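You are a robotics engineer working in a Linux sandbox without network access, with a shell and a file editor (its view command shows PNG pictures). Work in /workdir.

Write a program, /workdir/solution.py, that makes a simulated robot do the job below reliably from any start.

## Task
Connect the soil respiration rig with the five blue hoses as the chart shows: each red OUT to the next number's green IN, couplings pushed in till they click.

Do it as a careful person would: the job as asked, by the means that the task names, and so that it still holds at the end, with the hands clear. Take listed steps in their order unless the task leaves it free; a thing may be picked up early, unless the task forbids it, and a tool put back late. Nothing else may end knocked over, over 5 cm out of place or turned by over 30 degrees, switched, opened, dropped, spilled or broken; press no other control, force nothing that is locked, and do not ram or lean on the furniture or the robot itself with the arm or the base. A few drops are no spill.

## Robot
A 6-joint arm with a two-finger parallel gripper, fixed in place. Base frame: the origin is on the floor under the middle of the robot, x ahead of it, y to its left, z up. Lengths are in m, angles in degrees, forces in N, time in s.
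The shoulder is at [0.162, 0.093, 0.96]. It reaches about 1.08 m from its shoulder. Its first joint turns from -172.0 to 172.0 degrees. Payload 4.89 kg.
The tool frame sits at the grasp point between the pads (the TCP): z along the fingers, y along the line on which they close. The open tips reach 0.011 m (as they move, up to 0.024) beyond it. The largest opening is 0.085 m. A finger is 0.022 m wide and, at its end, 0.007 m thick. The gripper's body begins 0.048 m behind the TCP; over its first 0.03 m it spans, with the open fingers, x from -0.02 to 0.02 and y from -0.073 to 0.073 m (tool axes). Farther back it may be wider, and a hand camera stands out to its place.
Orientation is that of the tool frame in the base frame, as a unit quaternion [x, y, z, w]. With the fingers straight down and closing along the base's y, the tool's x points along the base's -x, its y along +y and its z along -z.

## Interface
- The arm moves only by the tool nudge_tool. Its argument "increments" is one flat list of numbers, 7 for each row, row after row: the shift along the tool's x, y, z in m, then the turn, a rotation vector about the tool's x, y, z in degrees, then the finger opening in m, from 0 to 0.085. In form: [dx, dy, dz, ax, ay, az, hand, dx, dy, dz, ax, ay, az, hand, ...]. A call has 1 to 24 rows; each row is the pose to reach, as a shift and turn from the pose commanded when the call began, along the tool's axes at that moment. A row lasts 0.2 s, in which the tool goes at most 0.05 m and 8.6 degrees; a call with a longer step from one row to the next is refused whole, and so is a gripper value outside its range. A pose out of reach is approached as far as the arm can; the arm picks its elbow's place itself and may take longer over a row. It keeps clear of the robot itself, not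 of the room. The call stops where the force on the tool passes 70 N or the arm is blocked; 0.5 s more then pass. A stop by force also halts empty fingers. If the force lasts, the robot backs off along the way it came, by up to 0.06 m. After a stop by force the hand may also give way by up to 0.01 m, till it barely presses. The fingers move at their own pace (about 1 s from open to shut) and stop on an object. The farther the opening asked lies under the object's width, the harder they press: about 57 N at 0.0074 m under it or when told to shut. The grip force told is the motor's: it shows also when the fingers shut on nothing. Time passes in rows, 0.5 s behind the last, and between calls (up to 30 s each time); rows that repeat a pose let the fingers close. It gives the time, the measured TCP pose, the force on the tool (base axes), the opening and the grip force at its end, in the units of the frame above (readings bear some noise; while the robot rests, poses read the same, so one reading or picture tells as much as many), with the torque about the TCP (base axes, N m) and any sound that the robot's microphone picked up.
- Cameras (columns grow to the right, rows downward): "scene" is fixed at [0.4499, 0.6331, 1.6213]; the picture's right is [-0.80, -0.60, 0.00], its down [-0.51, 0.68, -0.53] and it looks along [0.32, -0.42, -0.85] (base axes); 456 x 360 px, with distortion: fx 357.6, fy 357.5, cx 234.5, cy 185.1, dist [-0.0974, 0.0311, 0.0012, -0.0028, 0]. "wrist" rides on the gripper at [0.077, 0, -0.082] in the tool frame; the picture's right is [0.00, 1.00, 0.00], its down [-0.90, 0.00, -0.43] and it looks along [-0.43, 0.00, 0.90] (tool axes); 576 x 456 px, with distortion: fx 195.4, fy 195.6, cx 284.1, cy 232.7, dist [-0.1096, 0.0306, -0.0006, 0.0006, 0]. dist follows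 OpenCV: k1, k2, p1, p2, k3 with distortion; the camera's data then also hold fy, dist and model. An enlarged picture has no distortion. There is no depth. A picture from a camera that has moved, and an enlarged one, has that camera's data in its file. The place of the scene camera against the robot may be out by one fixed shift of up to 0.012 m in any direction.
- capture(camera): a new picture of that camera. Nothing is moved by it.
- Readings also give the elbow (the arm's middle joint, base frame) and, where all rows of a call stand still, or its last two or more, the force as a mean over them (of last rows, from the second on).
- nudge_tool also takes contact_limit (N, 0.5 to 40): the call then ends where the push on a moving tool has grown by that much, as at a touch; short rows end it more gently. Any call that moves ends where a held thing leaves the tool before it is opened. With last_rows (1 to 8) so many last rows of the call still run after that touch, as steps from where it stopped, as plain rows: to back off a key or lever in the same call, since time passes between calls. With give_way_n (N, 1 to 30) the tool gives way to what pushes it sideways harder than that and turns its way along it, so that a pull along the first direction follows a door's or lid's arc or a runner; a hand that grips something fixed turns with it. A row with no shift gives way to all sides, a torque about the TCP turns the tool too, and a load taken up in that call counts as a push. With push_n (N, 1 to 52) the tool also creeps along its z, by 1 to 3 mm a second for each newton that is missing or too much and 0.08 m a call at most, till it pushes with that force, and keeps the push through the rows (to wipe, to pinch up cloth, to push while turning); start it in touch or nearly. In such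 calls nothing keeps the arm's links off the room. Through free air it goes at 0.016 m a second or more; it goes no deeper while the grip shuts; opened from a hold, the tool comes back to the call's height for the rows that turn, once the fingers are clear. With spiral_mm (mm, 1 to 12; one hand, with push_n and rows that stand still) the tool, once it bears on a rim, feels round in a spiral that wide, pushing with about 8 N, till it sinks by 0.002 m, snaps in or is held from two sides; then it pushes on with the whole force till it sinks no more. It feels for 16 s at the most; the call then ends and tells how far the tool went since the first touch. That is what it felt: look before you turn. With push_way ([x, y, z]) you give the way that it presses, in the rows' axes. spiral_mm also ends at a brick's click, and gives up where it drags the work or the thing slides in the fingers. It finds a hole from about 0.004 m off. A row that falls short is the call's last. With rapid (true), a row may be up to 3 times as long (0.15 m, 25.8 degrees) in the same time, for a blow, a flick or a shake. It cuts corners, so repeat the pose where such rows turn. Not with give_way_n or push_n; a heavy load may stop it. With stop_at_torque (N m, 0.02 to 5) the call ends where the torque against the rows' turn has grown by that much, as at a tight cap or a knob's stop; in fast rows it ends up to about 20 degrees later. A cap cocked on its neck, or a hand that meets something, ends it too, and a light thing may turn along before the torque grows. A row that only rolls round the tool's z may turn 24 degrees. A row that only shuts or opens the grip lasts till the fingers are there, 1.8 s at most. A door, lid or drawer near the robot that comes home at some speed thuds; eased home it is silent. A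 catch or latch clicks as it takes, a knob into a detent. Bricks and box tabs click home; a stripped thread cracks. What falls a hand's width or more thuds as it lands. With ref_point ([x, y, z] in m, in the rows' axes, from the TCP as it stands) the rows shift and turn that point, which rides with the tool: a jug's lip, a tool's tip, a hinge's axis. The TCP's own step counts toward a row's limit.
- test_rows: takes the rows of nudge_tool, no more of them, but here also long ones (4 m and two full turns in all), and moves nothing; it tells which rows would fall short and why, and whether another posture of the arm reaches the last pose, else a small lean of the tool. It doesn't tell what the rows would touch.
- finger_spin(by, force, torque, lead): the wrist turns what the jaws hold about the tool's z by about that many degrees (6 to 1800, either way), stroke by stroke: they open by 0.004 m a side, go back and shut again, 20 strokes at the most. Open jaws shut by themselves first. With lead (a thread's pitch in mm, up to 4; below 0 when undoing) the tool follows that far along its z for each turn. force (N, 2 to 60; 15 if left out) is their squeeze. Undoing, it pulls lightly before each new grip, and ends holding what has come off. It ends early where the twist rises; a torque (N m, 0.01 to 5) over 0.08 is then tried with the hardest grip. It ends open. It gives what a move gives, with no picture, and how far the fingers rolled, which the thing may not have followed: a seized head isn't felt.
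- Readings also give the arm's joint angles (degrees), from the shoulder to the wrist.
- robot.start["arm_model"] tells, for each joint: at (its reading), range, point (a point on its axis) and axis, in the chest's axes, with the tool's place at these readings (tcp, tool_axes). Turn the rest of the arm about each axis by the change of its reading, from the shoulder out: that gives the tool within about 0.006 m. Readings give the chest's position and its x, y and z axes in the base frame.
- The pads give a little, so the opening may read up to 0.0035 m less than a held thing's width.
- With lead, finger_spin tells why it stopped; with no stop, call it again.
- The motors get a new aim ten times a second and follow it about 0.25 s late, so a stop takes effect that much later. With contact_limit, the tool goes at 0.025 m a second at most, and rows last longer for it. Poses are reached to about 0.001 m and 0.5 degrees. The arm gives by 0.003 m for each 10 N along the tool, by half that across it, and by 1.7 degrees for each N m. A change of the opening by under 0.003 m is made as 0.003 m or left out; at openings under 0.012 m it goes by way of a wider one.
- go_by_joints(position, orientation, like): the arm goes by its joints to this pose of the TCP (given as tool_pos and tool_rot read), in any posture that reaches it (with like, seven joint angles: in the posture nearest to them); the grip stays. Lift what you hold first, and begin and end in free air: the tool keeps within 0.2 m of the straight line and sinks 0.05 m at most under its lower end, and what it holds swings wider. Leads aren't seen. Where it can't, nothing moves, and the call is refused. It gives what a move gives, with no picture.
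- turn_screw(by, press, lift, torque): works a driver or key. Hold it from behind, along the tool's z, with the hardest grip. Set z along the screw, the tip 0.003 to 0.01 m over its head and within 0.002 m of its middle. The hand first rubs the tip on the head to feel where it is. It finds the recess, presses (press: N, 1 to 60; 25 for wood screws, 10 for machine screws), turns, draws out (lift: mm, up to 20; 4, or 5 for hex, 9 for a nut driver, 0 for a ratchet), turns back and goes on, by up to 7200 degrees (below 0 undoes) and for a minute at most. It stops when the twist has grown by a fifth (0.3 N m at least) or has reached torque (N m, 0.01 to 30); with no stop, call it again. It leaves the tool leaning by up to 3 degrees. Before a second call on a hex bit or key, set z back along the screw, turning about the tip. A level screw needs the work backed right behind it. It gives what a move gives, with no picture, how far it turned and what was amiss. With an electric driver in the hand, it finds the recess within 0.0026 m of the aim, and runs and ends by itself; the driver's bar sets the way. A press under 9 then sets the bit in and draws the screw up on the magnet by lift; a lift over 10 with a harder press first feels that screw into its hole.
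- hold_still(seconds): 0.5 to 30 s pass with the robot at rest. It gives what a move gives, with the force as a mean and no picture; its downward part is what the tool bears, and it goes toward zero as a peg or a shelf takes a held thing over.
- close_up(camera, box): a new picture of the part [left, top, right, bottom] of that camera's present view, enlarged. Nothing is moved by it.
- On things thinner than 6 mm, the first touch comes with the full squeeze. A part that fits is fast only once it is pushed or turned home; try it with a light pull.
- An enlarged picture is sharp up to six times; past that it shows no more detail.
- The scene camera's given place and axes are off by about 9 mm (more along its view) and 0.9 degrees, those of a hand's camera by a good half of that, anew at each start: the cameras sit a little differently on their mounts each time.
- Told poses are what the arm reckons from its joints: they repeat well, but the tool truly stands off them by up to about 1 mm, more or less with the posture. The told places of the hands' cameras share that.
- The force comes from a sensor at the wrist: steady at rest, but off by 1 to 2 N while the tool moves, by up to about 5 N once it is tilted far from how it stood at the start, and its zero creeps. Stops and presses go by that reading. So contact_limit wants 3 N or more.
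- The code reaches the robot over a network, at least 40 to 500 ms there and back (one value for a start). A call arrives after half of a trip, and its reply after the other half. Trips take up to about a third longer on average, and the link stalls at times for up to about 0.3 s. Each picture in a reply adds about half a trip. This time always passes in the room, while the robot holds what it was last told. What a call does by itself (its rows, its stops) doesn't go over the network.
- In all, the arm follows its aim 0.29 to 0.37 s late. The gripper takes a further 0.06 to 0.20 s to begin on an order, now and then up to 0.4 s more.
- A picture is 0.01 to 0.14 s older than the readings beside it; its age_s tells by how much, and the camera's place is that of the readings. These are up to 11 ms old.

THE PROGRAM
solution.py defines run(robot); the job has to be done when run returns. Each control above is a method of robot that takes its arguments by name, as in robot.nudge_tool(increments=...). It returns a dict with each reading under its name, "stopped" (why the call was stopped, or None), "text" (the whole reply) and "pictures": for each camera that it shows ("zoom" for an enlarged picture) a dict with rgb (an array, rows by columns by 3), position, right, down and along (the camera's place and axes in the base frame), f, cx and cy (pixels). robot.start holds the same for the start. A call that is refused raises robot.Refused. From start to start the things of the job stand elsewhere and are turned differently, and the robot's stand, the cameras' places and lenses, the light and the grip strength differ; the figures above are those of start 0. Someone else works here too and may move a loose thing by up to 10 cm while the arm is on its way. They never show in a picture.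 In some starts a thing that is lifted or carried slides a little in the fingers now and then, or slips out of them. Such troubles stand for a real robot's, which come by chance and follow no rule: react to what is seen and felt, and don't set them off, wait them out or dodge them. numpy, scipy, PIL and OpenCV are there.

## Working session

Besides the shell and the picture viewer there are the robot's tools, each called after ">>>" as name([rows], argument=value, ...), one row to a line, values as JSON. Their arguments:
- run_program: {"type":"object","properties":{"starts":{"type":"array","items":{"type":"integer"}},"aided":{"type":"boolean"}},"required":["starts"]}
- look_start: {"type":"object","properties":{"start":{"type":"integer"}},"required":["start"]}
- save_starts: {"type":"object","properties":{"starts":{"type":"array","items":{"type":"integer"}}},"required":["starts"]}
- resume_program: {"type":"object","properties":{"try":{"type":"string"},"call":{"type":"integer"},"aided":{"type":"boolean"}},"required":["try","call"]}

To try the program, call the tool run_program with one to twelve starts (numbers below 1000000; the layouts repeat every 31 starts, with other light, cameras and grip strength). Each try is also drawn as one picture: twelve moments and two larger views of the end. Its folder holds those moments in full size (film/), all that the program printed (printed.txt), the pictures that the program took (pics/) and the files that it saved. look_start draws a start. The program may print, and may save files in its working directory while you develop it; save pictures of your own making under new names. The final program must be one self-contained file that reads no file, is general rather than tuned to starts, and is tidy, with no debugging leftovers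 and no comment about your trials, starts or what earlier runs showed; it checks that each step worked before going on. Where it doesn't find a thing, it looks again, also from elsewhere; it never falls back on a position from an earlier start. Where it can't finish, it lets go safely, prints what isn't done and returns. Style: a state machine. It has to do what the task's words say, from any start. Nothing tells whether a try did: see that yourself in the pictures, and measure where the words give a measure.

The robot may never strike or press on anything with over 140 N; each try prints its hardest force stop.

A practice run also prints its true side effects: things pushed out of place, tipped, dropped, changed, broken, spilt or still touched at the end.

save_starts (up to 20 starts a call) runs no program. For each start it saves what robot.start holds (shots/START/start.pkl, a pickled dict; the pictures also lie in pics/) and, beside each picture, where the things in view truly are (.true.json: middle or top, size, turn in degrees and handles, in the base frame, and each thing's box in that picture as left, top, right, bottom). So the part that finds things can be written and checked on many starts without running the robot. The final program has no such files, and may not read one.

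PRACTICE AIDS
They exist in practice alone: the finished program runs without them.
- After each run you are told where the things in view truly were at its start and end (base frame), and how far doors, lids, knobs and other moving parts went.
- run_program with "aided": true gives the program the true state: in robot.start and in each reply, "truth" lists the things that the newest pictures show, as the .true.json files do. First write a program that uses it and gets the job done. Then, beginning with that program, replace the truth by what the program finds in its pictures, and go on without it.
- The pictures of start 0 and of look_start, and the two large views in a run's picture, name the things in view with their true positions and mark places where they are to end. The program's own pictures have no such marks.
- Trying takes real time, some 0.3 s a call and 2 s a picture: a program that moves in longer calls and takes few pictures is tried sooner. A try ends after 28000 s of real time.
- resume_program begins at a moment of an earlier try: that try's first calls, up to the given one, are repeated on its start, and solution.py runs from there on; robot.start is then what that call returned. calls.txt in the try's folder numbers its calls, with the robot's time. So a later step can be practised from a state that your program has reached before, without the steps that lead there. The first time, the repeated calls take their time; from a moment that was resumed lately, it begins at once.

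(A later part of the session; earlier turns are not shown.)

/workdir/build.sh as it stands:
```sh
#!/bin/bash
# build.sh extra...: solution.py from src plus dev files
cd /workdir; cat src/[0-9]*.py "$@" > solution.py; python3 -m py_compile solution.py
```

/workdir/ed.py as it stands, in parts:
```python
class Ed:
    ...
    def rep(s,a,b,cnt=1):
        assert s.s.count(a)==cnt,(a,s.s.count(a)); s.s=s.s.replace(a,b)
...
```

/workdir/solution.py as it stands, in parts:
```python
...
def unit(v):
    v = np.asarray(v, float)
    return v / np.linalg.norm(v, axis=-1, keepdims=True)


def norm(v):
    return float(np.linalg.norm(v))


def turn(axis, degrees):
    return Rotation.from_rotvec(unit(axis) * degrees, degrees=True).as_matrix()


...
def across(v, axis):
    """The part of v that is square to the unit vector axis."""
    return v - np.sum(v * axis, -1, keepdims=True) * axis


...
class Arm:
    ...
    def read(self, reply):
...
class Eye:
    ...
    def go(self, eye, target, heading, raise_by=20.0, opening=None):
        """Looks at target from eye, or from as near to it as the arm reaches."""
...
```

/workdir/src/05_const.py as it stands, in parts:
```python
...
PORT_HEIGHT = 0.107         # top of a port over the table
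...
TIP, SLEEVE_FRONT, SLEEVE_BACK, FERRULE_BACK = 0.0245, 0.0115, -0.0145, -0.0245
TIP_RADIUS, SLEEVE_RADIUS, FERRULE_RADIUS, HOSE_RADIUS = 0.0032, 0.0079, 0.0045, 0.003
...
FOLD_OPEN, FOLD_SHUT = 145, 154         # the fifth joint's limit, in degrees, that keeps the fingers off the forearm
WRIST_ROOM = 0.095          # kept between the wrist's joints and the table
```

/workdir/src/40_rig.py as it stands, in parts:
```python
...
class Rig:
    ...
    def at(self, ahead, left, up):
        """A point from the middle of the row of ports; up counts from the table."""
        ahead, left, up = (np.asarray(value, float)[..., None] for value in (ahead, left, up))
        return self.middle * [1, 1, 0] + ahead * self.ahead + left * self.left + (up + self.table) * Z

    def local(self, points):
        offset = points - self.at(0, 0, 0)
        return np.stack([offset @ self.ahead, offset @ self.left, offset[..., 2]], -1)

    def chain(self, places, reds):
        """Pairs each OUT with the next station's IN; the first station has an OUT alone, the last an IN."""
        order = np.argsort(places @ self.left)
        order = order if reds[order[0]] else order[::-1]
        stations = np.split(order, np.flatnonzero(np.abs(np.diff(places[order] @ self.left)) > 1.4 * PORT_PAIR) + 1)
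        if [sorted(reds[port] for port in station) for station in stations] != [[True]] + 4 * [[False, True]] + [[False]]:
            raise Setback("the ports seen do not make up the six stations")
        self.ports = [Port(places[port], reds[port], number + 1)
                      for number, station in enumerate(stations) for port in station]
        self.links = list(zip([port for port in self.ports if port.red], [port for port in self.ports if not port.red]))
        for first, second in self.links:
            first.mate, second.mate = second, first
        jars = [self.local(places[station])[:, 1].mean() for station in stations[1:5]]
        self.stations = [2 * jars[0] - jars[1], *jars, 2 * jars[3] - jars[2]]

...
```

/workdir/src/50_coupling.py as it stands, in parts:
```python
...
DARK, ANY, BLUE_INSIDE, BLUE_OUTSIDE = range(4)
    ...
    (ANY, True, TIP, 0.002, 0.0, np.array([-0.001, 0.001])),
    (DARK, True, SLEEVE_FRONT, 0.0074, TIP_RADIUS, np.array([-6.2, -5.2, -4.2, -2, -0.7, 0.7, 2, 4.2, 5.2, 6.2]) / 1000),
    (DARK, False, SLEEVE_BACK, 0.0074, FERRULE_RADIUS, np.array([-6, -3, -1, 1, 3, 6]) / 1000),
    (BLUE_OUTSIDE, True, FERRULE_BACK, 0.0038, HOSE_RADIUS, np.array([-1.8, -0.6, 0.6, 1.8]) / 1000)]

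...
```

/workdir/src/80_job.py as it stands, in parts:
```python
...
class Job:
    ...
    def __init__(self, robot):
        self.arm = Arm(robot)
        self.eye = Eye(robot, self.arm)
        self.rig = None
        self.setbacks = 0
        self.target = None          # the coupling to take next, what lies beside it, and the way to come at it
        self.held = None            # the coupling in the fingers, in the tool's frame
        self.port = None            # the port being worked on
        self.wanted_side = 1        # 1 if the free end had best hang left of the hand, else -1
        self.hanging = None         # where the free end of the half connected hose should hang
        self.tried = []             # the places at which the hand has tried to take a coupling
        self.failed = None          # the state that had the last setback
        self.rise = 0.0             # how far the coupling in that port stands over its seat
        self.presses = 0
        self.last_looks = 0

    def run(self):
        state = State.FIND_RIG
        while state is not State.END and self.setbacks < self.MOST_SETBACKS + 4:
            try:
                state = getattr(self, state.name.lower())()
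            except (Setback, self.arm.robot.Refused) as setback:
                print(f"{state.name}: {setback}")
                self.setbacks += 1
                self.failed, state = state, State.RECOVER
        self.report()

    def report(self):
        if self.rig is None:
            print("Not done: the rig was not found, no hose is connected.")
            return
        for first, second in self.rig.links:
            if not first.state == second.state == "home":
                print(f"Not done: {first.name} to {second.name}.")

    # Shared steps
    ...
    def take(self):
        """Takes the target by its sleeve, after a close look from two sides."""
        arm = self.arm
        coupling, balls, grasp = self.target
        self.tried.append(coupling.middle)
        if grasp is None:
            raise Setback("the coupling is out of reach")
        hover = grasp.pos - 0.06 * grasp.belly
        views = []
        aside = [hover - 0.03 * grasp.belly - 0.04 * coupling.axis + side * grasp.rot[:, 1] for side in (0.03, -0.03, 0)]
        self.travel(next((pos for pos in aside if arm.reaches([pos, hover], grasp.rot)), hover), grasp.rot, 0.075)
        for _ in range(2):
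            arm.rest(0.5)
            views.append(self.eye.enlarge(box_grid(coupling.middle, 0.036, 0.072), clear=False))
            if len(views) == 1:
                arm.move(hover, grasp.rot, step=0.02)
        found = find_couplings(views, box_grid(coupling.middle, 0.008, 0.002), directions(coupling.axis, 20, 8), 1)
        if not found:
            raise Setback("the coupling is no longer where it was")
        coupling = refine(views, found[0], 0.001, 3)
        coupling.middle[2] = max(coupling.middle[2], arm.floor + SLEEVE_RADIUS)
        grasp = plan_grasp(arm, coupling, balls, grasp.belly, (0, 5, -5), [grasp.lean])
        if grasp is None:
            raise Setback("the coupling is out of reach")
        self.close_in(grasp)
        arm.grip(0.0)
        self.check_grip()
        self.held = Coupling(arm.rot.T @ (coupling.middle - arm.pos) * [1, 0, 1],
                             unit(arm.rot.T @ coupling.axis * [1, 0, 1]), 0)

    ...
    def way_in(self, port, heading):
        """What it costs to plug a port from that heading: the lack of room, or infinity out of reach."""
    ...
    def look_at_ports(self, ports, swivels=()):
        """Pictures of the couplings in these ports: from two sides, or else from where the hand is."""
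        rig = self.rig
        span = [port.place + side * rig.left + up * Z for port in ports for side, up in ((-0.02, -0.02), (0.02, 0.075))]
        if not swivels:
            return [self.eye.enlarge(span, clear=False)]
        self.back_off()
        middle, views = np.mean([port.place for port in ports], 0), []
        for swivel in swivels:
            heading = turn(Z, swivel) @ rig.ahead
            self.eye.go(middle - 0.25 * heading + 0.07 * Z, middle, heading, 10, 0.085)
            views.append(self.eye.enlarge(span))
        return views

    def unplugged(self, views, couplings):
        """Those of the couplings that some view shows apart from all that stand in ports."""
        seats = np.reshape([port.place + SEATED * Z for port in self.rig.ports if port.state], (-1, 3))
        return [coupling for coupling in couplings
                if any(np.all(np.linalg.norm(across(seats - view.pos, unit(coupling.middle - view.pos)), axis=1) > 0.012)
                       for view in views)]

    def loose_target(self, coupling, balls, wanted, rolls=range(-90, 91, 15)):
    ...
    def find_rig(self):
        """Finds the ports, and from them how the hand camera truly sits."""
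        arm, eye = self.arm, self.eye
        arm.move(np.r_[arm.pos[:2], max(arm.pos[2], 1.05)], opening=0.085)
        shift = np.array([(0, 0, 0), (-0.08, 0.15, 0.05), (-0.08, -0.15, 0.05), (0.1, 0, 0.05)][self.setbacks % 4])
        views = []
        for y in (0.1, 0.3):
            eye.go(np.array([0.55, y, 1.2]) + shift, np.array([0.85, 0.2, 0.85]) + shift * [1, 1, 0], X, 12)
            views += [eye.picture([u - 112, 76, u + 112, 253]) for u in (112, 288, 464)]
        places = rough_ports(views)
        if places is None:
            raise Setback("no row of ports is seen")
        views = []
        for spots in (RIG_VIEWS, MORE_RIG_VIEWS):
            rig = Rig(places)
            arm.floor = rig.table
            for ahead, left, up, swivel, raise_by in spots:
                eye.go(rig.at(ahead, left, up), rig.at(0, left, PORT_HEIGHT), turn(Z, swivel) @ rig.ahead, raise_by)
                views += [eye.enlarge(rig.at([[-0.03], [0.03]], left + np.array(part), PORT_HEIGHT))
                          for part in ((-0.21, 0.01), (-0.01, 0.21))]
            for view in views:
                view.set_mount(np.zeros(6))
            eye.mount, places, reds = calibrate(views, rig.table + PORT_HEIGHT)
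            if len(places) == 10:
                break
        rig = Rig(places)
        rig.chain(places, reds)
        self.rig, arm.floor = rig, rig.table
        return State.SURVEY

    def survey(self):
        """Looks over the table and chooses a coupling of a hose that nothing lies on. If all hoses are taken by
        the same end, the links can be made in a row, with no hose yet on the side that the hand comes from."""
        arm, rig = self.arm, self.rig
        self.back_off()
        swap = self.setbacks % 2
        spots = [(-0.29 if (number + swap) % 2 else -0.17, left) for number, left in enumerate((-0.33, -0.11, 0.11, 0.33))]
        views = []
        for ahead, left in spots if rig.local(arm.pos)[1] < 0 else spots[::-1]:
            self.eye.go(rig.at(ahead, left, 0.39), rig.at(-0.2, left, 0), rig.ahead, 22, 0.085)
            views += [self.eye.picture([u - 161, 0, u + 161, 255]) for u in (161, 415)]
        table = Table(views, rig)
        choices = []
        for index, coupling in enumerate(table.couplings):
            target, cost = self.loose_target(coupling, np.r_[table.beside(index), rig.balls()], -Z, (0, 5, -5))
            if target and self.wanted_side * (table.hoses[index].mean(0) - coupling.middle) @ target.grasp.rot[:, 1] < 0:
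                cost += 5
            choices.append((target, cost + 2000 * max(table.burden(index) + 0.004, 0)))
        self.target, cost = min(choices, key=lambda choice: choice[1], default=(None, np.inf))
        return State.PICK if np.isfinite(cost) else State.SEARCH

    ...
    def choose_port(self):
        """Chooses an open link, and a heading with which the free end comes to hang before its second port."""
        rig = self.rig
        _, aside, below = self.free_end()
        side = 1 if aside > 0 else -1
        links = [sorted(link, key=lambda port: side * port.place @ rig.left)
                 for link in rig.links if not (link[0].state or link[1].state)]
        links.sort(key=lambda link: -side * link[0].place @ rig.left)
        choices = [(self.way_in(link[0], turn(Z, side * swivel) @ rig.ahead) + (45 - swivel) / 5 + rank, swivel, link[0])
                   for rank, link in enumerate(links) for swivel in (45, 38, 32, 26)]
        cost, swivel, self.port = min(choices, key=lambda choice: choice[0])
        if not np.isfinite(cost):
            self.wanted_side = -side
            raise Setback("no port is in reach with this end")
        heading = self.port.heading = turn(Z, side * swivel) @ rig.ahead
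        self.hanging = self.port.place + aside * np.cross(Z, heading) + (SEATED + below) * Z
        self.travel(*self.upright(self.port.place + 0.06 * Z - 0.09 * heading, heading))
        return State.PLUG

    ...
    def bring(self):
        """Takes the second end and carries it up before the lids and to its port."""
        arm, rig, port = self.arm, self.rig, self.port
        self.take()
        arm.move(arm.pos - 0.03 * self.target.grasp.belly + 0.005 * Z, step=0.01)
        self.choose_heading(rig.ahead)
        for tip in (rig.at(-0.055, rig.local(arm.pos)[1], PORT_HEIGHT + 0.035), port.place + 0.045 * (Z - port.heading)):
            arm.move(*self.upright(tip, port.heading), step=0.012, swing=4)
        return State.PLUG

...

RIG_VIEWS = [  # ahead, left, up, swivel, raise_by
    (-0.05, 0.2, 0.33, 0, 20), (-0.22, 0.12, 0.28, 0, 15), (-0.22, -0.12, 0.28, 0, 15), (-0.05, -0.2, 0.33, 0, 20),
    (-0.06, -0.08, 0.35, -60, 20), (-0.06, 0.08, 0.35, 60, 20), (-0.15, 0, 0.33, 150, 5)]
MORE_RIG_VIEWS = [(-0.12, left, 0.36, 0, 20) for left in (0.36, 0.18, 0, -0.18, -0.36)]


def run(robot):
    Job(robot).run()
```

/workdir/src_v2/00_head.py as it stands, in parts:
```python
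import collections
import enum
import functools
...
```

>>> run_program(starts=[62,32,34,36,37,48], aided=true)

```text
start 62: the program ran to its end; ended at 1084 s after 768 calls; force stops 0; side effects: none; picture: runs/036_start62/film.png
truly, at the start (base frame, m): air hose middle [0.645, 0.488, 0.744]; hose coupling middle [0.75, 0.478, 0.748], turned -116.0 degrees; hose coupling middle [0.719, 0.413, 0.748], turned -116.0 degrees; air hose middle [0.713, 0.354, 0.744]; hose coupling middle [0.814, 0.383, 0.748], turned -94.0 degrees; hose coupling middle [0.809, 0.311, 0.748], turned -94.0 degrees; air hose middle [0.68, 0.194, 0.744]; hose coupling middle [0.784, 0.208, 0.748], turned -102.0 degrees; hose coupling middle [0.769, 0.138, 0.748], turned -102.0 degrees; air hose middle [0.673, 0.064, 0.744]; hose coupling middle [0.775, 0.085, 0.748], turned -98.0 degrees; hose coupling middle [0.765, 0.014, 0.748], turned -98.0 degrees; air hose middle [0.7, -0.123, 0.744]; hose coupling middle [0.789, -0.067, 0.748], turned -78.0 degrees; hose coupling middle [0.804, -0.138, 0.748], turned -78.0 degrees
truly, at the end (base frame, m): air hose middle [0.914, 0.299, 0.955]; hose coupling middle [0.91, 0.239, 0.859], turned 130.0 degrees; hose coupling middle [0.91, 0.356, 0.859], turned 130.0 degrees; air hose middle [0.914, -0.014, 0.955]; hose coupling middle [0.91, -0.075, 0.859], turned 137.0 degrees; hose coupling middle [0.91, 0.043, 0.859], turned 125.0 degrees; air hose middle [0.914, 0.221, 0.955]; hose coupling middle [0.91, 0.161, 0.859], turned 134.0 degrees; hose coupling middle [0.91, 0.278, 0.859], turned 120.0 degrees; air hose middle [0.914, 0.064, 0.955]; hose coupling middle [0.91, 0.003, 0.859], turned 135.0 degrees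; hose coupling middle [0.91, 0.12, 0.859], turned 131.0 degrees; air hose middle [0.914, 0.437, 0.957]; hose coupling middle [0.91, 0.397, 0.859], turned 117.0 degrees; hose coupling middle [0.91, 0.475, 0.859], turned 104.0 degrees; soil respiration rig middle [0.93, 0.2, 0.793], turned -90.0 degrees
plan:  {4: 'C', 1: 'F', 3: 'B', 9: None}
PLUG: forced drop F
  heard thud call 464
TURN_UP: forced drop B
  heard thud call 626
TURN_UP: forced drop C
spirals 1 presses 0 home 10

start 32: the program ran to its end; ended at 1071 s after 779 calls; force stops 0; side effects: none; picture: runs/036_start32/film.png
truly, at the start (base frame, m): air hose middle [0.631, 0.332, 0.744]; hose coupling middle [0.691, 0.418, 0.748], turned -55.0 degrees; hose coupling middle [0.732, 0.359, 0.748], turned -55.0 degrees; air hose middle [0.699, 0.304, 0.746]; hose coupling middle [0.803, 0.3, 0.748], turned -112.0 degrees; hose coupling middle [0.78, 0.238, 0.748], turned -109.0 degrees; air hose middle [0.69, 0.08, 0.744]; hose coupling middle [0.781, 0.132, 0.748], turned -80.0 degrees; hose coupling middle [0.794, 0.061, 0.748], turned -80.0 degrees; air hose middle [0.632, -0.033, 0.744]; hose coupling middle [0.726, 0.013, 0.748], turned -84.0 degrees; hose coupling middle [0.734, -0.058, 0.748], turned -84.0 degrees; air hose middle [0.653, -0.175, 0.744]; hose coupling middle [0.758, -0.17, 0.748], turned -107.0 degrees; hose coupling middle [0.737, -0.239, 0.748], turned -107.0 degrees
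truly, at the end (base frame, m): air hose middle [0.905, -0.038, 0.955]; hose coupling middle [0.91, 0.021, 0.859], turned -80.0 degrees; hose coupling middle [0.91, -0.097, 0.859], turned -90.0 degrees; air hose middle [0.916, 0.122, 0.955]; hose coupling middle [0.91, 0.061, 0.859], turned 135.0 degrees; hose coupling middle [0.91, 0.178, 0.859], turned 116.0 degrees; air hose middle [0.914, 0.337, 0.957]; hose coupling middle [0.91, 0.297, 0.859], turned 129.0 degrees; hose coupling middle [0.91, 0.375, 0.859], turned 116.0 degrees; air hose middle [0.914, 0.2, 0.955]; hose coupling middle [0.91, 0.139, 0.859], turned 128.0 degrees; hose coupling middle [0.91, 0.256, 0.859], turned 125.0 degrees; air hose middle [0.914, -0.118, 0.955]; hose coupling middle [0.91, -0.175, 0.859], turned 60.0 degrees; hose coupling middle [0.91, -0.058, 0.859], turned 49.0 degrees; soil respiration rig middle [0.93, 0.1, 0.793], turned -90.0 degrees
plan:  {4: 'F', 0: 'F', 2: 'B', 9: None}
PLUG: forced drop F
  heard thud call 343
TURN_UP: forced drop B
  heard thud call 496
DRAW_OUT: the arm stopped in row 2: the force on the tool changed by as much as was asked
PLUG: forced drop F
spirals 1 presses 0 home 10

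start 34: the program ran to its end; ended at 1523 s after 814 calls; force stops 0; side effects: none; picture: runs/036_start34/film.png
truly, at the start (base frame, m): air hose middle [0.536, 0.449, 0.744]; hose coupling middle [0.633, 0.49, 0.748], turned -87.0 degrees; hose coupling middle [0.637, 0.418, 0.748], turned -87.0 degrees; air hose middle [0.536, 0.276, 0.744]; hose coupling middle [0.639, 0.296, 0.748], turned -99.0 degrees; hose coupling middle [0.628, 0.225, 0.748], turned -99.0 degrees; air hose middle [0.532, 0.099, 0.747]; hose coupling middle [0.621, 0.157, 0.748], turned -76.0 degrees; hose coupling middle [0.634, 0.09, 0.748], turned -74.0 degrees; air hose middle [0.549, 0.023, 0.747]; hose coupling middle [0.645, -0.001, 0.749], turned -124.0 degrees; hose coupling middle [0.626, -0.047, 0.748], turned -114.0 degrees; air hose middle [0.564, -0.151, 0.744]; hose coupling middle [0.661, -0.112, 0.748], turned -88.0 degrees; hose coupling middle [0.663, -0.184, 0.748], turned -88.0 degrees
truly, at the end (base frame, m): air hose middle [0.757, 0.247, 0.955]; hose coupling middle [0.76, 0.307, 0.859], turned -55.0 degrees; hose coupling middle [0.76, 0.189, 0.859], turned -62.0 degrees; air hose middle [0.764, 0.171, 0.955]; hose coupling middle [0.76, 0.111, 0.859], turned 131.0 degrees; hose coupling middle [0.76, 0.229, 0.859], turned 114.0 degrees; air hose middle [0.764, 0.015, 0.955]; hose coupling middle [0.76, -0.047, 0.859], turned 137.0 degrees; hose coupling middle [0.76, 0.071, 0.859], turned 135.0 degrees; air hose middle [0.764, -0.064, 0.955]; hose coupling middle [0.76, -0.125, 0.859], turned 123.0 degrees; hose coupling middle [0.76, -0.007, 0.859], turned 125.0 degrees; air hose middle [0.764, 0.387, 0.957]; hose coupling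 middle [0.76, 0.347, 0.859], turned 122.0 degrees; hose coupling middle [0.76, 0.425, 0.859], turned 125.0 degrees; soil respiration rig middle [0.78, 0.15, 0.793], turned -90.0 degrees
plan:  {0: 'D', 4: 'A', 2: 'C', 9: None}
PLUG: forced drop D
CHECK_SEAT: no coupling stands in IN 2
PICK: the fingers met something on their way
  heard thud call 389
TURN_UP: forced drop C
  heard thud call 672
TURN_UP: forced drop A
spirals 6 presses 0 home 10

start 36: the program ran to its end; ended at 1087 s after 791 calls; force stops 0; side effects: none; picture: runs/036_start36/film.png
truly, at the start (base frame, m): air hose middle [0.631, 0.523, 0.744]; hose coupling middle [0.713, 0.588, 0.748], turned -72.0 degrees; hose coupling middle [0.736, 0.52, 0.748], turned -72.0 degrees; air hose middle [0.573, 0.356, 0.747]; hose coupling middle [0.67, 0.397, 0.749], turned -87.0 degrees; hose coupling middle [0.673, 0.317, 0.748], turned -92.0 degrees; air hose middle [0.652, 0.396, 0.744]; hose coupling middle [0.747, 0.439, 0.748], turned -86.0 degrees; hose coupling middle [0.753, 0.367, 0.748], turned -86.0 degrees; air hose middle [0.653, 0.167, 0.744]; hose coupling middle [0.757, 0.181, 0.748], turned -102.0 degrees; hose coupling middle [0.742, 0.111, 0.748], turned -102.0 degrees; air hose middle [0.591, 0.012, 0.744]; hose coupling middle [0.689, 0.05, 0.748], turned -89.0 degrees; hose coupling middle [0.691, -0.022, 0.748], turned -89.0 degrees
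truly, at the end (base frame, m): air hose middle [0.868, 0.327, 0.954]; hose coupling middle [0.86, 0.261, 0.859], turned 133.0 degrees; hose coupling middle [0.86, 0.378, 0.859], turned 110.0 degrees; air hose middle [0.864, 0.537, 0.957]; hose coupling middle [0.86, 0.497, 0.859], turned 125.0 degrees; hose coupling middle [0.86, 0.575, 0.859], turned 126.0 degrees; air hose middle [0.864, 0.163, 0.955]; hose coupling middle [0.86, 0.103, 0.859], turned 135.0 degrees; hose coupling middle [0.86, 0.22, 0.859], turned 131.0 degrees; air hose middle [0.864, 0.086, 0.955]; hose coupling middle [0.86, 0.025, 0.859], turned 136.0 degrees; hose coupling middle [0.86, 0.143, 0.859], turned 119.0 degrees; air hose middle [0.864, 0.399, 0.955]; hose coupling middle [0.86, 0.339, 0.859], turned 131.0 degrees; hose coupling middle [0.86, 0.456, 0.859], turned 128.0 degrees; soil respiration rig middle [0.88, 0.3, 0.793], turned -90.0 degrees
plan:  {2: 'E', 3: 'C', 4: 'F', 9: None}
BRING: forced drop E
  heard thud call 492
TURN_UP: forced drop C
PLUG: forced drop F
spirals 1 presses 1 home 10

start 37: the program ran to its end; ended at 1255 s after 874 calls; force stops 0; side effects: none; picture: runs/036_start37/film.png
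truly, at the start (base frame, m): air hose middle [0.583, 0.662, 0.744]; hose coupling middle [0.687, 0.654, 0.748], turned -115.0 degrees; hose coupling middle [0.658, 0.588, 0.748], turned -114.0 degrees; air hose middle [0.595, 0.396, 0.744]; hose coupling middle [0.67, 0.469, 0.748], turned -66.0 degrees; hose coupling middle [0.7, 0.403, 0.748], turned -66.0 degrees; air hose middle [0.607, 0.235, 0.744]; hose coupling middle [0.693, 0.294, 0.748], turned -75.0 degrees; hose coupling middle [0.709, 0.234, 0.748], turned -69.0 degrees; air hose middle [0.591, 0.059, 0.75]; hose coupling middle [0.676, 0.1, 0.749], turned 131.0 degrees; hose coupling middle [0.683, 0.075, 0.749], turned 84.0 degrees; air hose middle [0.625, 0.01, 0.744]; hose coupling middle [0.73, 0.013, 0.748], turned -108.0 degrees; hose coupling middle [0.707, -0.056, 0.748], turned -108.0 degrees
truly, at the end (base frame, m): air hose middle [0.806, 0.534, 0.957]; hose coupling middle [0.81, 0.575, 0.859], turned -54.0 degrees; hose coupling middle [0.81, 0.497, 0.859], turned -59.0 degrees; air hose middle [0.814, 0.4, 0.955]; hose coupling middle [0.81, 0.339, 0.859], turned 138.0 degrees; hose coupling middle [0.81, 0.456, 0.859], turned 134.0 degrees; air hose middle [0.814, 0.321, 0.955]; hose coupling middle [0.81, 0.261, 0.859], turned 114.0 degrees; hose coupling middle [0.81, 0.379, 0.859], turned 113.0 degrees; air hose middle [0.81, 0.085, 0.955]; hose coupling middle [0.81, 0.142, 0.859], turned -125.0 degrees; hose coupling middle [0.81, 0.025, 0.859], turned -128.0 degrees; air hose middle [0.809, 0.162, 0.955]; hose coupling middle [0.81, 0.103, 0.859], turned 118.0 degrees; hose coupling middle [0.81, 0.221, 0.859], turned 123.0 degrees; soil respiration rig middle [0.83,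 0.3, 0.793], turned -90.0 degrees
plan:  {3: 'F', 4: 'E', 0: 'D', 9: None}
PLUG: forced drop D
CHECK_SEAT: no coupling stands in IN 2
PICK: the fingers met something on their way
PLUG: forced drop F
BRING: forced drop E
spirals 4 presses 1 home 10

start 48: the program ran to its end; ended at 1288 s after 899 calls; force stops 0; side effects: none; picture: runs/036_start48/film.png
truly, at the start (base frame, m): air hose middle [0.649, 0.495, 0.744]; hose coupling middle [0.729, 0.561, 0.748], turned -69.0 degrees; hose coupling middle [0.747, 0.51, 0.748], turned -61.0 degrees; air hose middle [0.724, 0.438, 0.749]; hose coupling middle [0.798, 0.363, 0.748], turned -154.0 degrees; hose coupling middle [0.737, 0.336, 0.748], turned -151.0 degrees; air hose middle [0.681, 0.299, 0.744]; hose coupling middle [0.781, 0.268, 0.748], turned -128.0 degrees; hose coupling middle [0.737, 0.211, 0.748], turned -127.0 degrees; air hose middle [0.652, 0.114, 0.744]; hose coupling middle [0.748, 0.159, 0.748], turned -95.0 degrees; hose coupling middle [0.741, 0.087, 0.748], turned -95.0 degrees; air hose middle [0.543, 0.067, 0.743]; hose coupling middle [0.643, 0.098, 0.748], turned -93.0 degrees; hose coupling middle [0.64, 0.026, 0.748], turned -93.0 degrees
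truly, at the end (base frame, m): air hose middle [0.865, 0.272, 0.955]; hose coupling middle [0.86, 0.211, 0.859], turned 131.0 degrees; hose coupling middle [0.86, 0.328, 0.859], turned 115.0 degrees; air hose middle [0.864, 0.35, 0.955]; hose coupling middle [0.86, 0.289, 0.859], turned 142.0 degrees; hose coupling middle [0.86, 0.406, 0.859], turned 122.0 degrees; air hose middle [0.865, 0.489, 0.956]; hose coupling middle [0.86, 0.447, 0.859], turned 136.0 degrees; hose coupling middle [0.86, 0.525, 0.859], turned 105.0 degrees; air hose middle [0.866, 0.046, 0.95]; hose coupling middle [0.86, -0.025, 0.859], turned 46.0 degrees; hose coupling middle [0.86, 0.092, 0.859], turned 63.0 degrees; air hose middle [0.866, 0.113, 0.955]; hose coupling middle [0.86, 0.053, 0.859], turned 136.0 degrees; hose coupling middle [0.86, 0.17, 0.859], turned 128.0 degrees; soil respiration rig middle [0.88, 0.25, 0.793], turned -90.0 degrees
plan:  {0: 'E', 2: 'F', 4: 'B', 9: None}
BRING: forced drop E
PLUG: forced drop F
CHOOSE_PORT: no port is in reach with this end
  heard thud call 718
TURN_UP: forced drop B
spirals 4 presses 1 home 10
```

```bash
cd /workdir && ls runs | tail -7 && ./build.sh && awk 'length>120{print FILENAME": "FNR": "length}' src/*.py; python3 -m pyflakes solution.py 2>&1 | head; python3 - <<'E'
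import ast,re,collections
s=open('/workdir/solution.py').read(); t=ast.parse(s)
words=collections.Counter(re.findall(r'[A-Za-z_][A-Za-z_0-9]*',s))
names=set()
for n in ast.walk(t):
    if isinstance(n,(ast.FunctionDef,ast.ClassDef)): names.add(n.name)
    if isinstance(n,ast.Name) and isinstance(n.ctx,ast.Store): names.add(n.id)
    if isinstance(n,ast.Attribute) and isinstance(n.ctx,ast.Store): names.add(n.attr)
print([n for n in names if words[n]<2], len(s.splitlines()))
E
```

```text
035_start50
036_start32
036_start34
036_start36
036_start37
036_start48
036_start62
src/40_rig.py: 131: 122
src/50_coupling.py: 15: 121
src/80_job.py: 84: 121
src/80_job.py: 229: 121
src/80_job.py: 298: 123
src/80_job.py: 307: 121
src/80_job.py: 339: 121
src/80_job.py: 447: 121
python3.13: No module named pyflakes
['last_look', 'check_seat', 'turn_up', 'recover', 'survey', 'draw_out', 'hang_back', 'put_down', 'find_rig', 'choose_port', 'fetch', 'search', 'bring', 'press_home'] 1336
```

View /workdir/runs/036_start37/film.png

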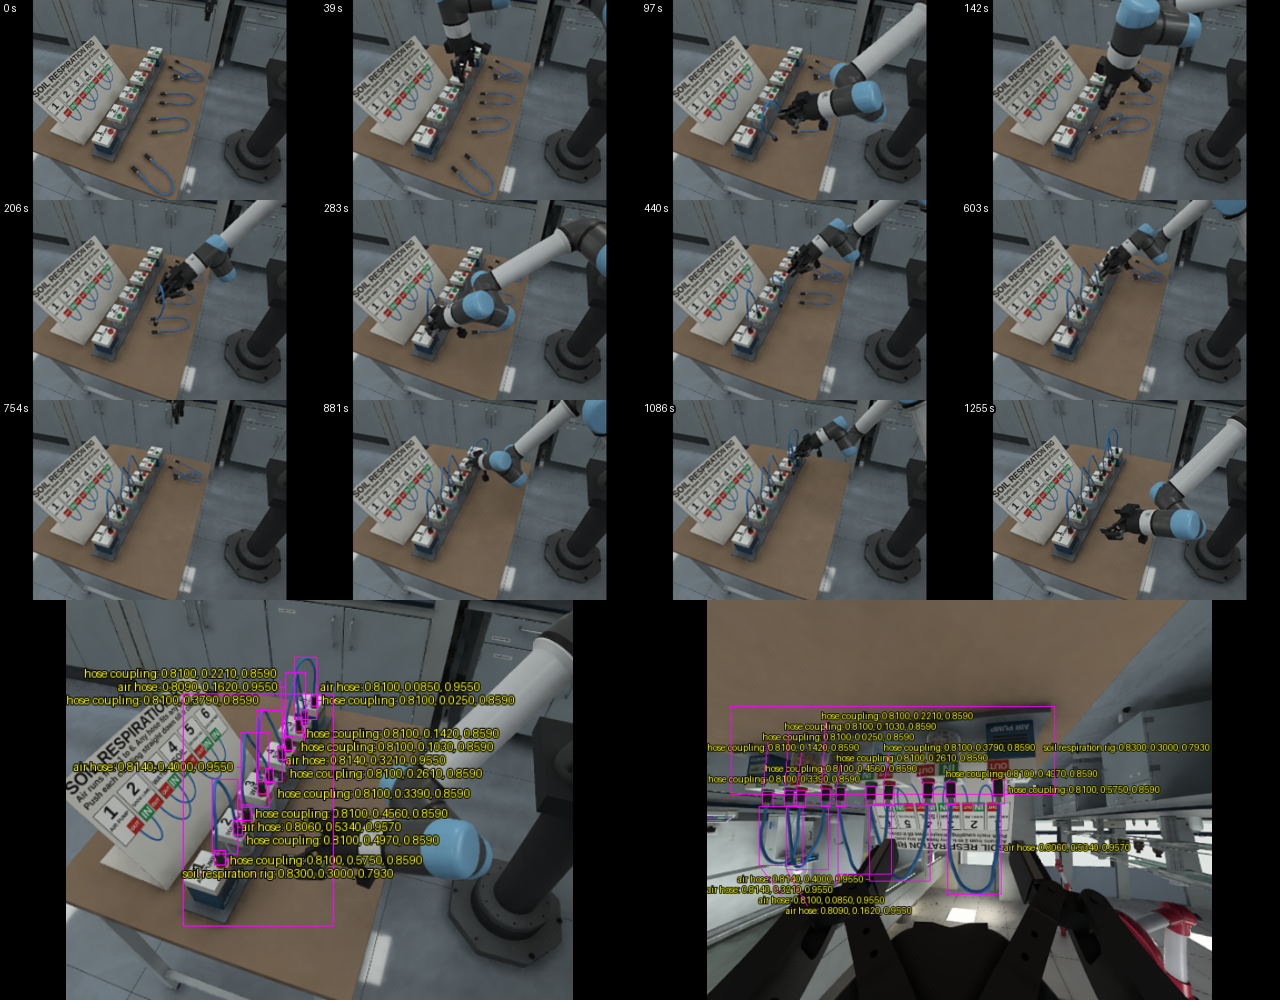

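```bash
cd /workdir && cp -r src src_v3 && python3 - <<'E'
from ed import Ed
with Ed('src/00_head.py') as e:
    e.rep('import collections\n','''"""Connects the soil respiration rig: five hoses, each from a red OUT to the next station's green IN.

The hand camera finds the ports and the hoses. A hose is taken by one coupling, turned upright and plugged in;
then its hanging end is taken and plugged into the link's other port. Job, at the end, is the state machine:

    FIND_RIG -> SURVEY -> PICK -> TURN_UP -> CHOOSE_PORT -> PLUG -> CHECK_SEAT      (a hose's first end)
             -> FETCH -> BRING -> PLUG -> CHECK_SEAT                                (its second end)
             -> SURVEY for the next hose, or LAST_LOOK -> END

PRESS_HOME, DRAW_OUT, SEARCH, RECOVER, PUT_DOWN and HANG_BACK put right what a check finds amiss.
"""
import collections
''')
with Ed('src/05_const.py') as e:
    e.rep('''WRIST_ROOM = 0.095          # kept between the wrist's joints and the table
''','''WRIST_ROOM = 0.095          # kept between the wrist's joints and the table

# The hand camera's places. The first looks go over the space before the robot; each new try shifts them.
FIRST_EYES, FIRST_AIM = np.array([(0.55, 0.1, 1.2), (0.55, 0.3, 1.2)]), np.array([0.85, 0.2, 0.85])
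FIRST_SHIFTS = np.array([(0, 0, 0), (0.1, 0, 0.05), (-0.08, 0.15, 0.05), (-0.08, -0.15, 0.05), (0, -0.4, 0.05)])
RIG_VIEWS = [  # in the rig's frame: ahead, left, up; then swivel and raise_by in degrees
    (-0.05, 0.2, 0.33, 0, 20), (-0.22, 0.12, 0.28, 0, 15), (-0.22, -0.12, 0.28, 0, 15), (-0.05, -0.2, 0.33, 0, 20),
    (-0.06, -0.08, 0.35, -60, 20), (-0.06, 0.08, 0.35, 60, 20), (-0.15, 0, 0.33, 150, 5)]
MORE_RIG_VIEWS = [(-0.12, left, 0.36, 0, 20) for left in (0.36, 0.18, 0, -0.18, -0.36)]
''')
with Ed('src/40_rig.py') as e:
    e.rep('''        if [sorted(reds[port] for port in station) for station in stations] != [[True]] + 4 * [[False, True]] + [[False]]:
''','''        colours = [sorted(reds[port] for port in station) for station in stations]
        if colours != [[True]] + 4 * [[False, True]] + [[False]]:
''')
with Ed('src/50_coupling.py') as e:
    e.rep('''    (DARK, True, SLEEVE_FRONT, 0.0074, TIP_RADIUS, np.array([-6.2, -5.2, -4.2, -2, -0.7, 0.7, 2, 4.2, 5.2, 6.2]) / 1000),
''','''    (DARK, True, SLEEVE_FRONT, 0.0074, TIP_RADIUS,
     np.array([-6.2, -5.2, -4.2, -2, -0.7, 0.7, 2, 4.2, 5.2, 6.2]) / 1000),
''')
with Ed('src/80_job.py') as e:
    e.rep('''RIG_VIEWS = [  # ahead, left, up, swivel, raise_by
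    (-0.05, 0.2, 0.33, 0, 20), (-0.22, 0.12, 0.28, 0, 15), (-0.22, -0.12, 0.28, 0, 15), (-0.05, -0.2, 0.33, 0, 20),
    (-0.06, -0.08, 0.35, -60, 20), (-0.06, 0.08, 0.35, 60, 20), (-0.15, 0, 0.33, 150, 5)]
MORE_RIG_VIEWS = [(-0.12, left, 0.36, 0, 20) for left in (0.36, 0.18, 0, -0.18, -0.36)]


''','')
    e.rep('''        shift = np.array([(0, 0, 0), (-0.08, 0.15, 0.05), (-0.08, -0.15, 0.05), (0.1, 0, 0.05)][self.setbacks % 4])
        views = []
        for y in (0.1, 0.3):
            eye.go(np.array([0.55, y, 1.2]) + shift, np.array([0.85, 0.2, 0.85]) + shift * [1, 1, 0], X, 12)
''','''        shift = FIRST_SHIFTS[self.setbacks % len(FIRST_SHIFTS)]
        views = []
        for place in FIRST_EYES:
            eye.go(place + shift, FIRST_AIM + shift * [1, 1, 0], X, 12)
''')
    e.rep('''        aside = [hover - 0.03 * grasp.belly - 0.04 * coupling.axis + side * grasp.rot[:, 1] for side in (0.03, -0.03, 0)]
''','''        behind = hover - 0.03 * grasp.belly - 0.04 * coupling.axis
        aside = [behind + side * grasp.rot[:, 1] for side in (0.03, -0.03, 0)]
''')
    e.rep('''        span = [port.place + side * rig.left + up * Z for port in ports for side, up in ((-0.02, -0.02), (0.02, 0.075))]
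''','''        span = [port.place + side * rig.left + up * Z
                for port in ports for side, up in ((-0.02, -0.02), (0.02, 0.075))]
''') if False else None
    e.rep('''        return [coupling for coupling in couplings
                if any(np.all(np.linalg.norm(across(seats - view.pos, unit(coupling.middle - view.pos)), axis=1) > 0.012)
                       for view in views)]
''','''
        def apart(coupling, view):
            off_ray = across(seats - view.pos, unit(coupling.middle - view.pos))
            return np.all(np.linalg.norm(off_ray, axis=1) > 0.012)

        return [coupling for coupling in couplings if any(apart(coupling, view) for view in views)]
''')
    e.rep('''        spots = [(-0.29 if (number + swap) % 2 else -0.17, left) for number, left in enumerate((-0.33, -0.11, 0.11, 0.33))]
''','''        spots = [(-0.29 if (number + swap) % 2 else -0.17, left)
                 for number, left in enumerate((-0.33, -0.11, 0.11, 0.33))]
''')
    e.rep('''            if target and self.wanted_side * (table.hoses[index].mean(0) - coupling.middle) @ target.grasp.rot[:, 1] < 0:
                cost += 5
''','''            to_bight = table.hoses[index].mean(0) - coupling.middle
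            if target and self.wanted_side * to_bight @ target.grasp.rot[:, 1] < 0:
                cost += 5
''')
    e.rep('''        choices = [(self.way_in(link[0], turn(Z, side * swivel) @ rig.ahead) + (45 - swivel) / 5 + rank, swivel, link[0])
                   for rank, link in enumerate(links) for swivel in (45, 38, 32, 26)]
''','''        choices = [(self.way_in(port, turn(Z, side * swivel) @ rig.ahead) + (45 - swivel) / 5 + rank, swivel, port)
                   for rank, (port, _) in enumerate(links) for swivel in (45, 38, 32, 26)]
''')
    e.rep('''        for tip in (rig.at(-0.055, rig.local(arm.pos)[1], PORT_HEIGHT + 0.035), port.place + 0.045 * (Z - port.heading)):
''','''        before_lids = rig.at(-0.055, rig.local(arm.pos)[1], PORT_HEIGHT + 0.035)
        for tip in (before_lids, port.place + 0.045 * (Z - port.heading)):
''')
    e.rep('''            except (Setback, self.arm.robot.Refused) as setback:''','''            except (Setback, self.arm.robot.Refused, np.linalg.LinAlgError) as setback:''')
    e.rep('''        for first, second in self.rig.links:
            if not first.state == second.state == "home":
                print(f"Not done: {first.name} to {second.name}.")
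''','''        undone = [f"{first.name} to {second.name}" for first, second in self.rig.links
                  if not first.state == second.state == "home"]
        print(f"Not done: {', '.join(undone)}." if undone else "All five hoses are connected.")
''')
    e.rep('''        self.presses = 0
        self.last_looks = 0
''','''        self.presses = 0            # how often it has been pressed again
        self.last_looks = 0
''')
    e.rep('''        self.target = None          # the coupling to take next, what lies beside it, and the way to come at it''','''        self.target = None          # the coupling to take next, what lies beside it, and the grasp''')
E
./build.sh && awk 'length>120{print FILENAME": "FNR": "length}' solution.py; grep -n -i "start\b\|trial\|run \|debug\|truth\|pickle\|open(" solution.py; sed -n 1,66p solution.py; tail -22 solution.py
```

```text
157:    def __init__(self, start):
158:        model = start["arm_model"]
159:        self.origin = np.array(start["chest position"], float)
199:        self.kinematics = Kinematics(robot.start)
200:        self.opening = float(robot.start["finger_gap"])
203:        self.read(robot.start)
700:        start = self.rig.local(coupling.middle + FERRULE_BACK * coupling.axis)
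702:        states = np.array([[*start, heading, 0.0, 0.0]])
"""Connects the soil respiration rig: five hoses, each from a red OUT to the next station's green IN.

The hand camera finds the ports and the hoses. A hose is taken by one coupling, turned upright and plugged in;
then its hanging end is taken and plugged into the link's other port. Job, at the end, is the state machine:

    FIND_RIG -> SURVEY -> PICK -> TURN_UP -> CHOOSE_PORT -> PLUG -> CHECK_SEAT      (a hose's first end)
             -> FETCH -> BRING -> PLUG -> CHECK_SEAT                                (its second end)
             -> SURVEY for the next hose, or LAST_LOOK -> END

PRESS_HOME, DRAW_OUT, SEARCH, RECOVER, PUT_DOWN and HANG_BACK put right what a check finds amiss.
"""
import collections
import enum
import functools
import itertools

import cv2
import numpy as np
from scipy import ndimage
from scipy.optimize import least_squares
from scipy.spatial.distance import cdist
from scipy.spatial.transform import Rotation

X, Y, Z = np.eye(3)

# The rig, in m.
PORT_HEIGHT = 0.107         # top of a port over the table
PORT_PAIR = 0.04            # between the two ports of one station
COLLAR_RADIUS = 0.011
LID_BOTTOM, LID_TOP = 0.075, 0.097      # over the table
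LID_AHEAD, LID_HALF = 0.019, 0.0355     # a lid's middle ahead of the row of ports; half its width
JAR_RADIUS = 0.031
BOARD_HEIGHT, BOARD_FRONT = 0.010, -0.031
ARCH_HEIGHT = 0.27          # a connected hose's top over the table

# A coupling, along its axis from its middle towards its tip, in m.
TIP, SLEEVE_FRONT, SLEEVE_BACK, FERRULE_BACK = 0.0245, 0.0115, -0.0145, -0.0245
TIP_RADIUS, SLEEVE_RADIUS, FERRULE_RADIUS, HOSE_RADIUS = 0.0032, 0.0079, 0.0045, 0.003
SEATED = 0.012              # the middle of a coupling that has clicked, over its port
MOST_RISE = 0.0022          # a coupling seen higher than this over its seat has not clicked
SEATING_PUSH = 28           # in N; takes up the play that is left after the click
HOSE_LENGTH = 0.315         # between the ferrules
HANG_BELOW = 0.064          # how much lower than an upright coupling the other end of its hose hangs

# The hand, in m.
PAD_END, PAD_HALF = 0.0235, 0.011       # the pads' ends beyond the TCP when they hold a sleeve; half their width
GRIP_BEHIND = 0.007         # the middle of the pads' hold behind a coupling's middle
PLUG_LEANS = (55, 45, 65)   # degrees between the fingers and a coupling's axis with which it can be plugged
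STEEP_LEANS = (90, 110)     # and those with which it can only be laid elsewhere
CLEAR_ROWS = 0.56           # the share of the hand camera's picture that lies above the fingers
FOLD_OPEN, FOLD_SHUT = 145, 154         # the fifth joint's limit, in degrees, that keeps the fingers off the forearm
WRIST_ROOM = 0.095          # kept between the wrist's joints and the table

# The hand camera's places. The first looks go over the space before the robot; each new try shifts them.
FIRST_EYES, FIRST_AIM = np.array([(0.55, 0.1, 1.2), (0.55, 0.3, 1.2)]), np.array([0.85, 0.2, 0.85])
FIRST_SHIFTS = np.array([(0, 0, 0), (0.1, 0, 0.05), (-0.08, 0.15, 0.05), (-0.08, -0.15, 0.05), (0, -0.4, 0.05)])
RIG_VIEWS = [  # in the rig's frame: ahead, left, up; then swivel and raise_by in degrees
    (-0.05, 0.2, 0.33, 0, 20), (-0.22, 0.12, 0.28, 0, 15), (-0.22, -0.12, 0.28, 0, 15), (-0.05, -0.2, 0.33, 0, 20),
    (-0.06, -0.08, 0.35, -60, 20), (-0.06, 0.08, 0.35, 60, 20), (-0.15, 0, 0.33, 150, 5)]
MORE_RIG_VIEWS = [(-0.12, left, 0.36, 0, 20) for left in (0.36, 0.18, 0, -0.18, -0.36)]


def unit(v):
    v = np.asarray(v, float)
    return v / np.linalg.norm(v, axis=-1, keepdims=True)

        self.failed = None
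        return State.RECOVER

    def last_look(self):
        """Looks at all couplings once more; one that isn't plainly on its seat is seen to again."""
        rig = self.rig
        self.last_looks += 1
        groups = [rig.ports[:3], rig.ports[3:7], rig.ports[7:]]
        for group in sorted(groups, key=lambda group: norm(group[0].place - self.arm.pos)):
            views = self.look_at_ports(group, (12, -12))
            for port in group:
                rise = rise_of(port, views)
                if rise is None or rise >= MOST_RISE:
                    port.state = "in"
        if self.last_looks < 3 and any(port.state == "in" for port in rig.ports):
            return self.next_work()
        self.back_off()
        return State.END


def run(robot):
    Job(robot).run()
```

```bash
cd /workdir && cp solution.py final_a.py && md5sum solution.py
```

```text
4021863d0d767d8f0f4703e8abd80672  solution.py
```

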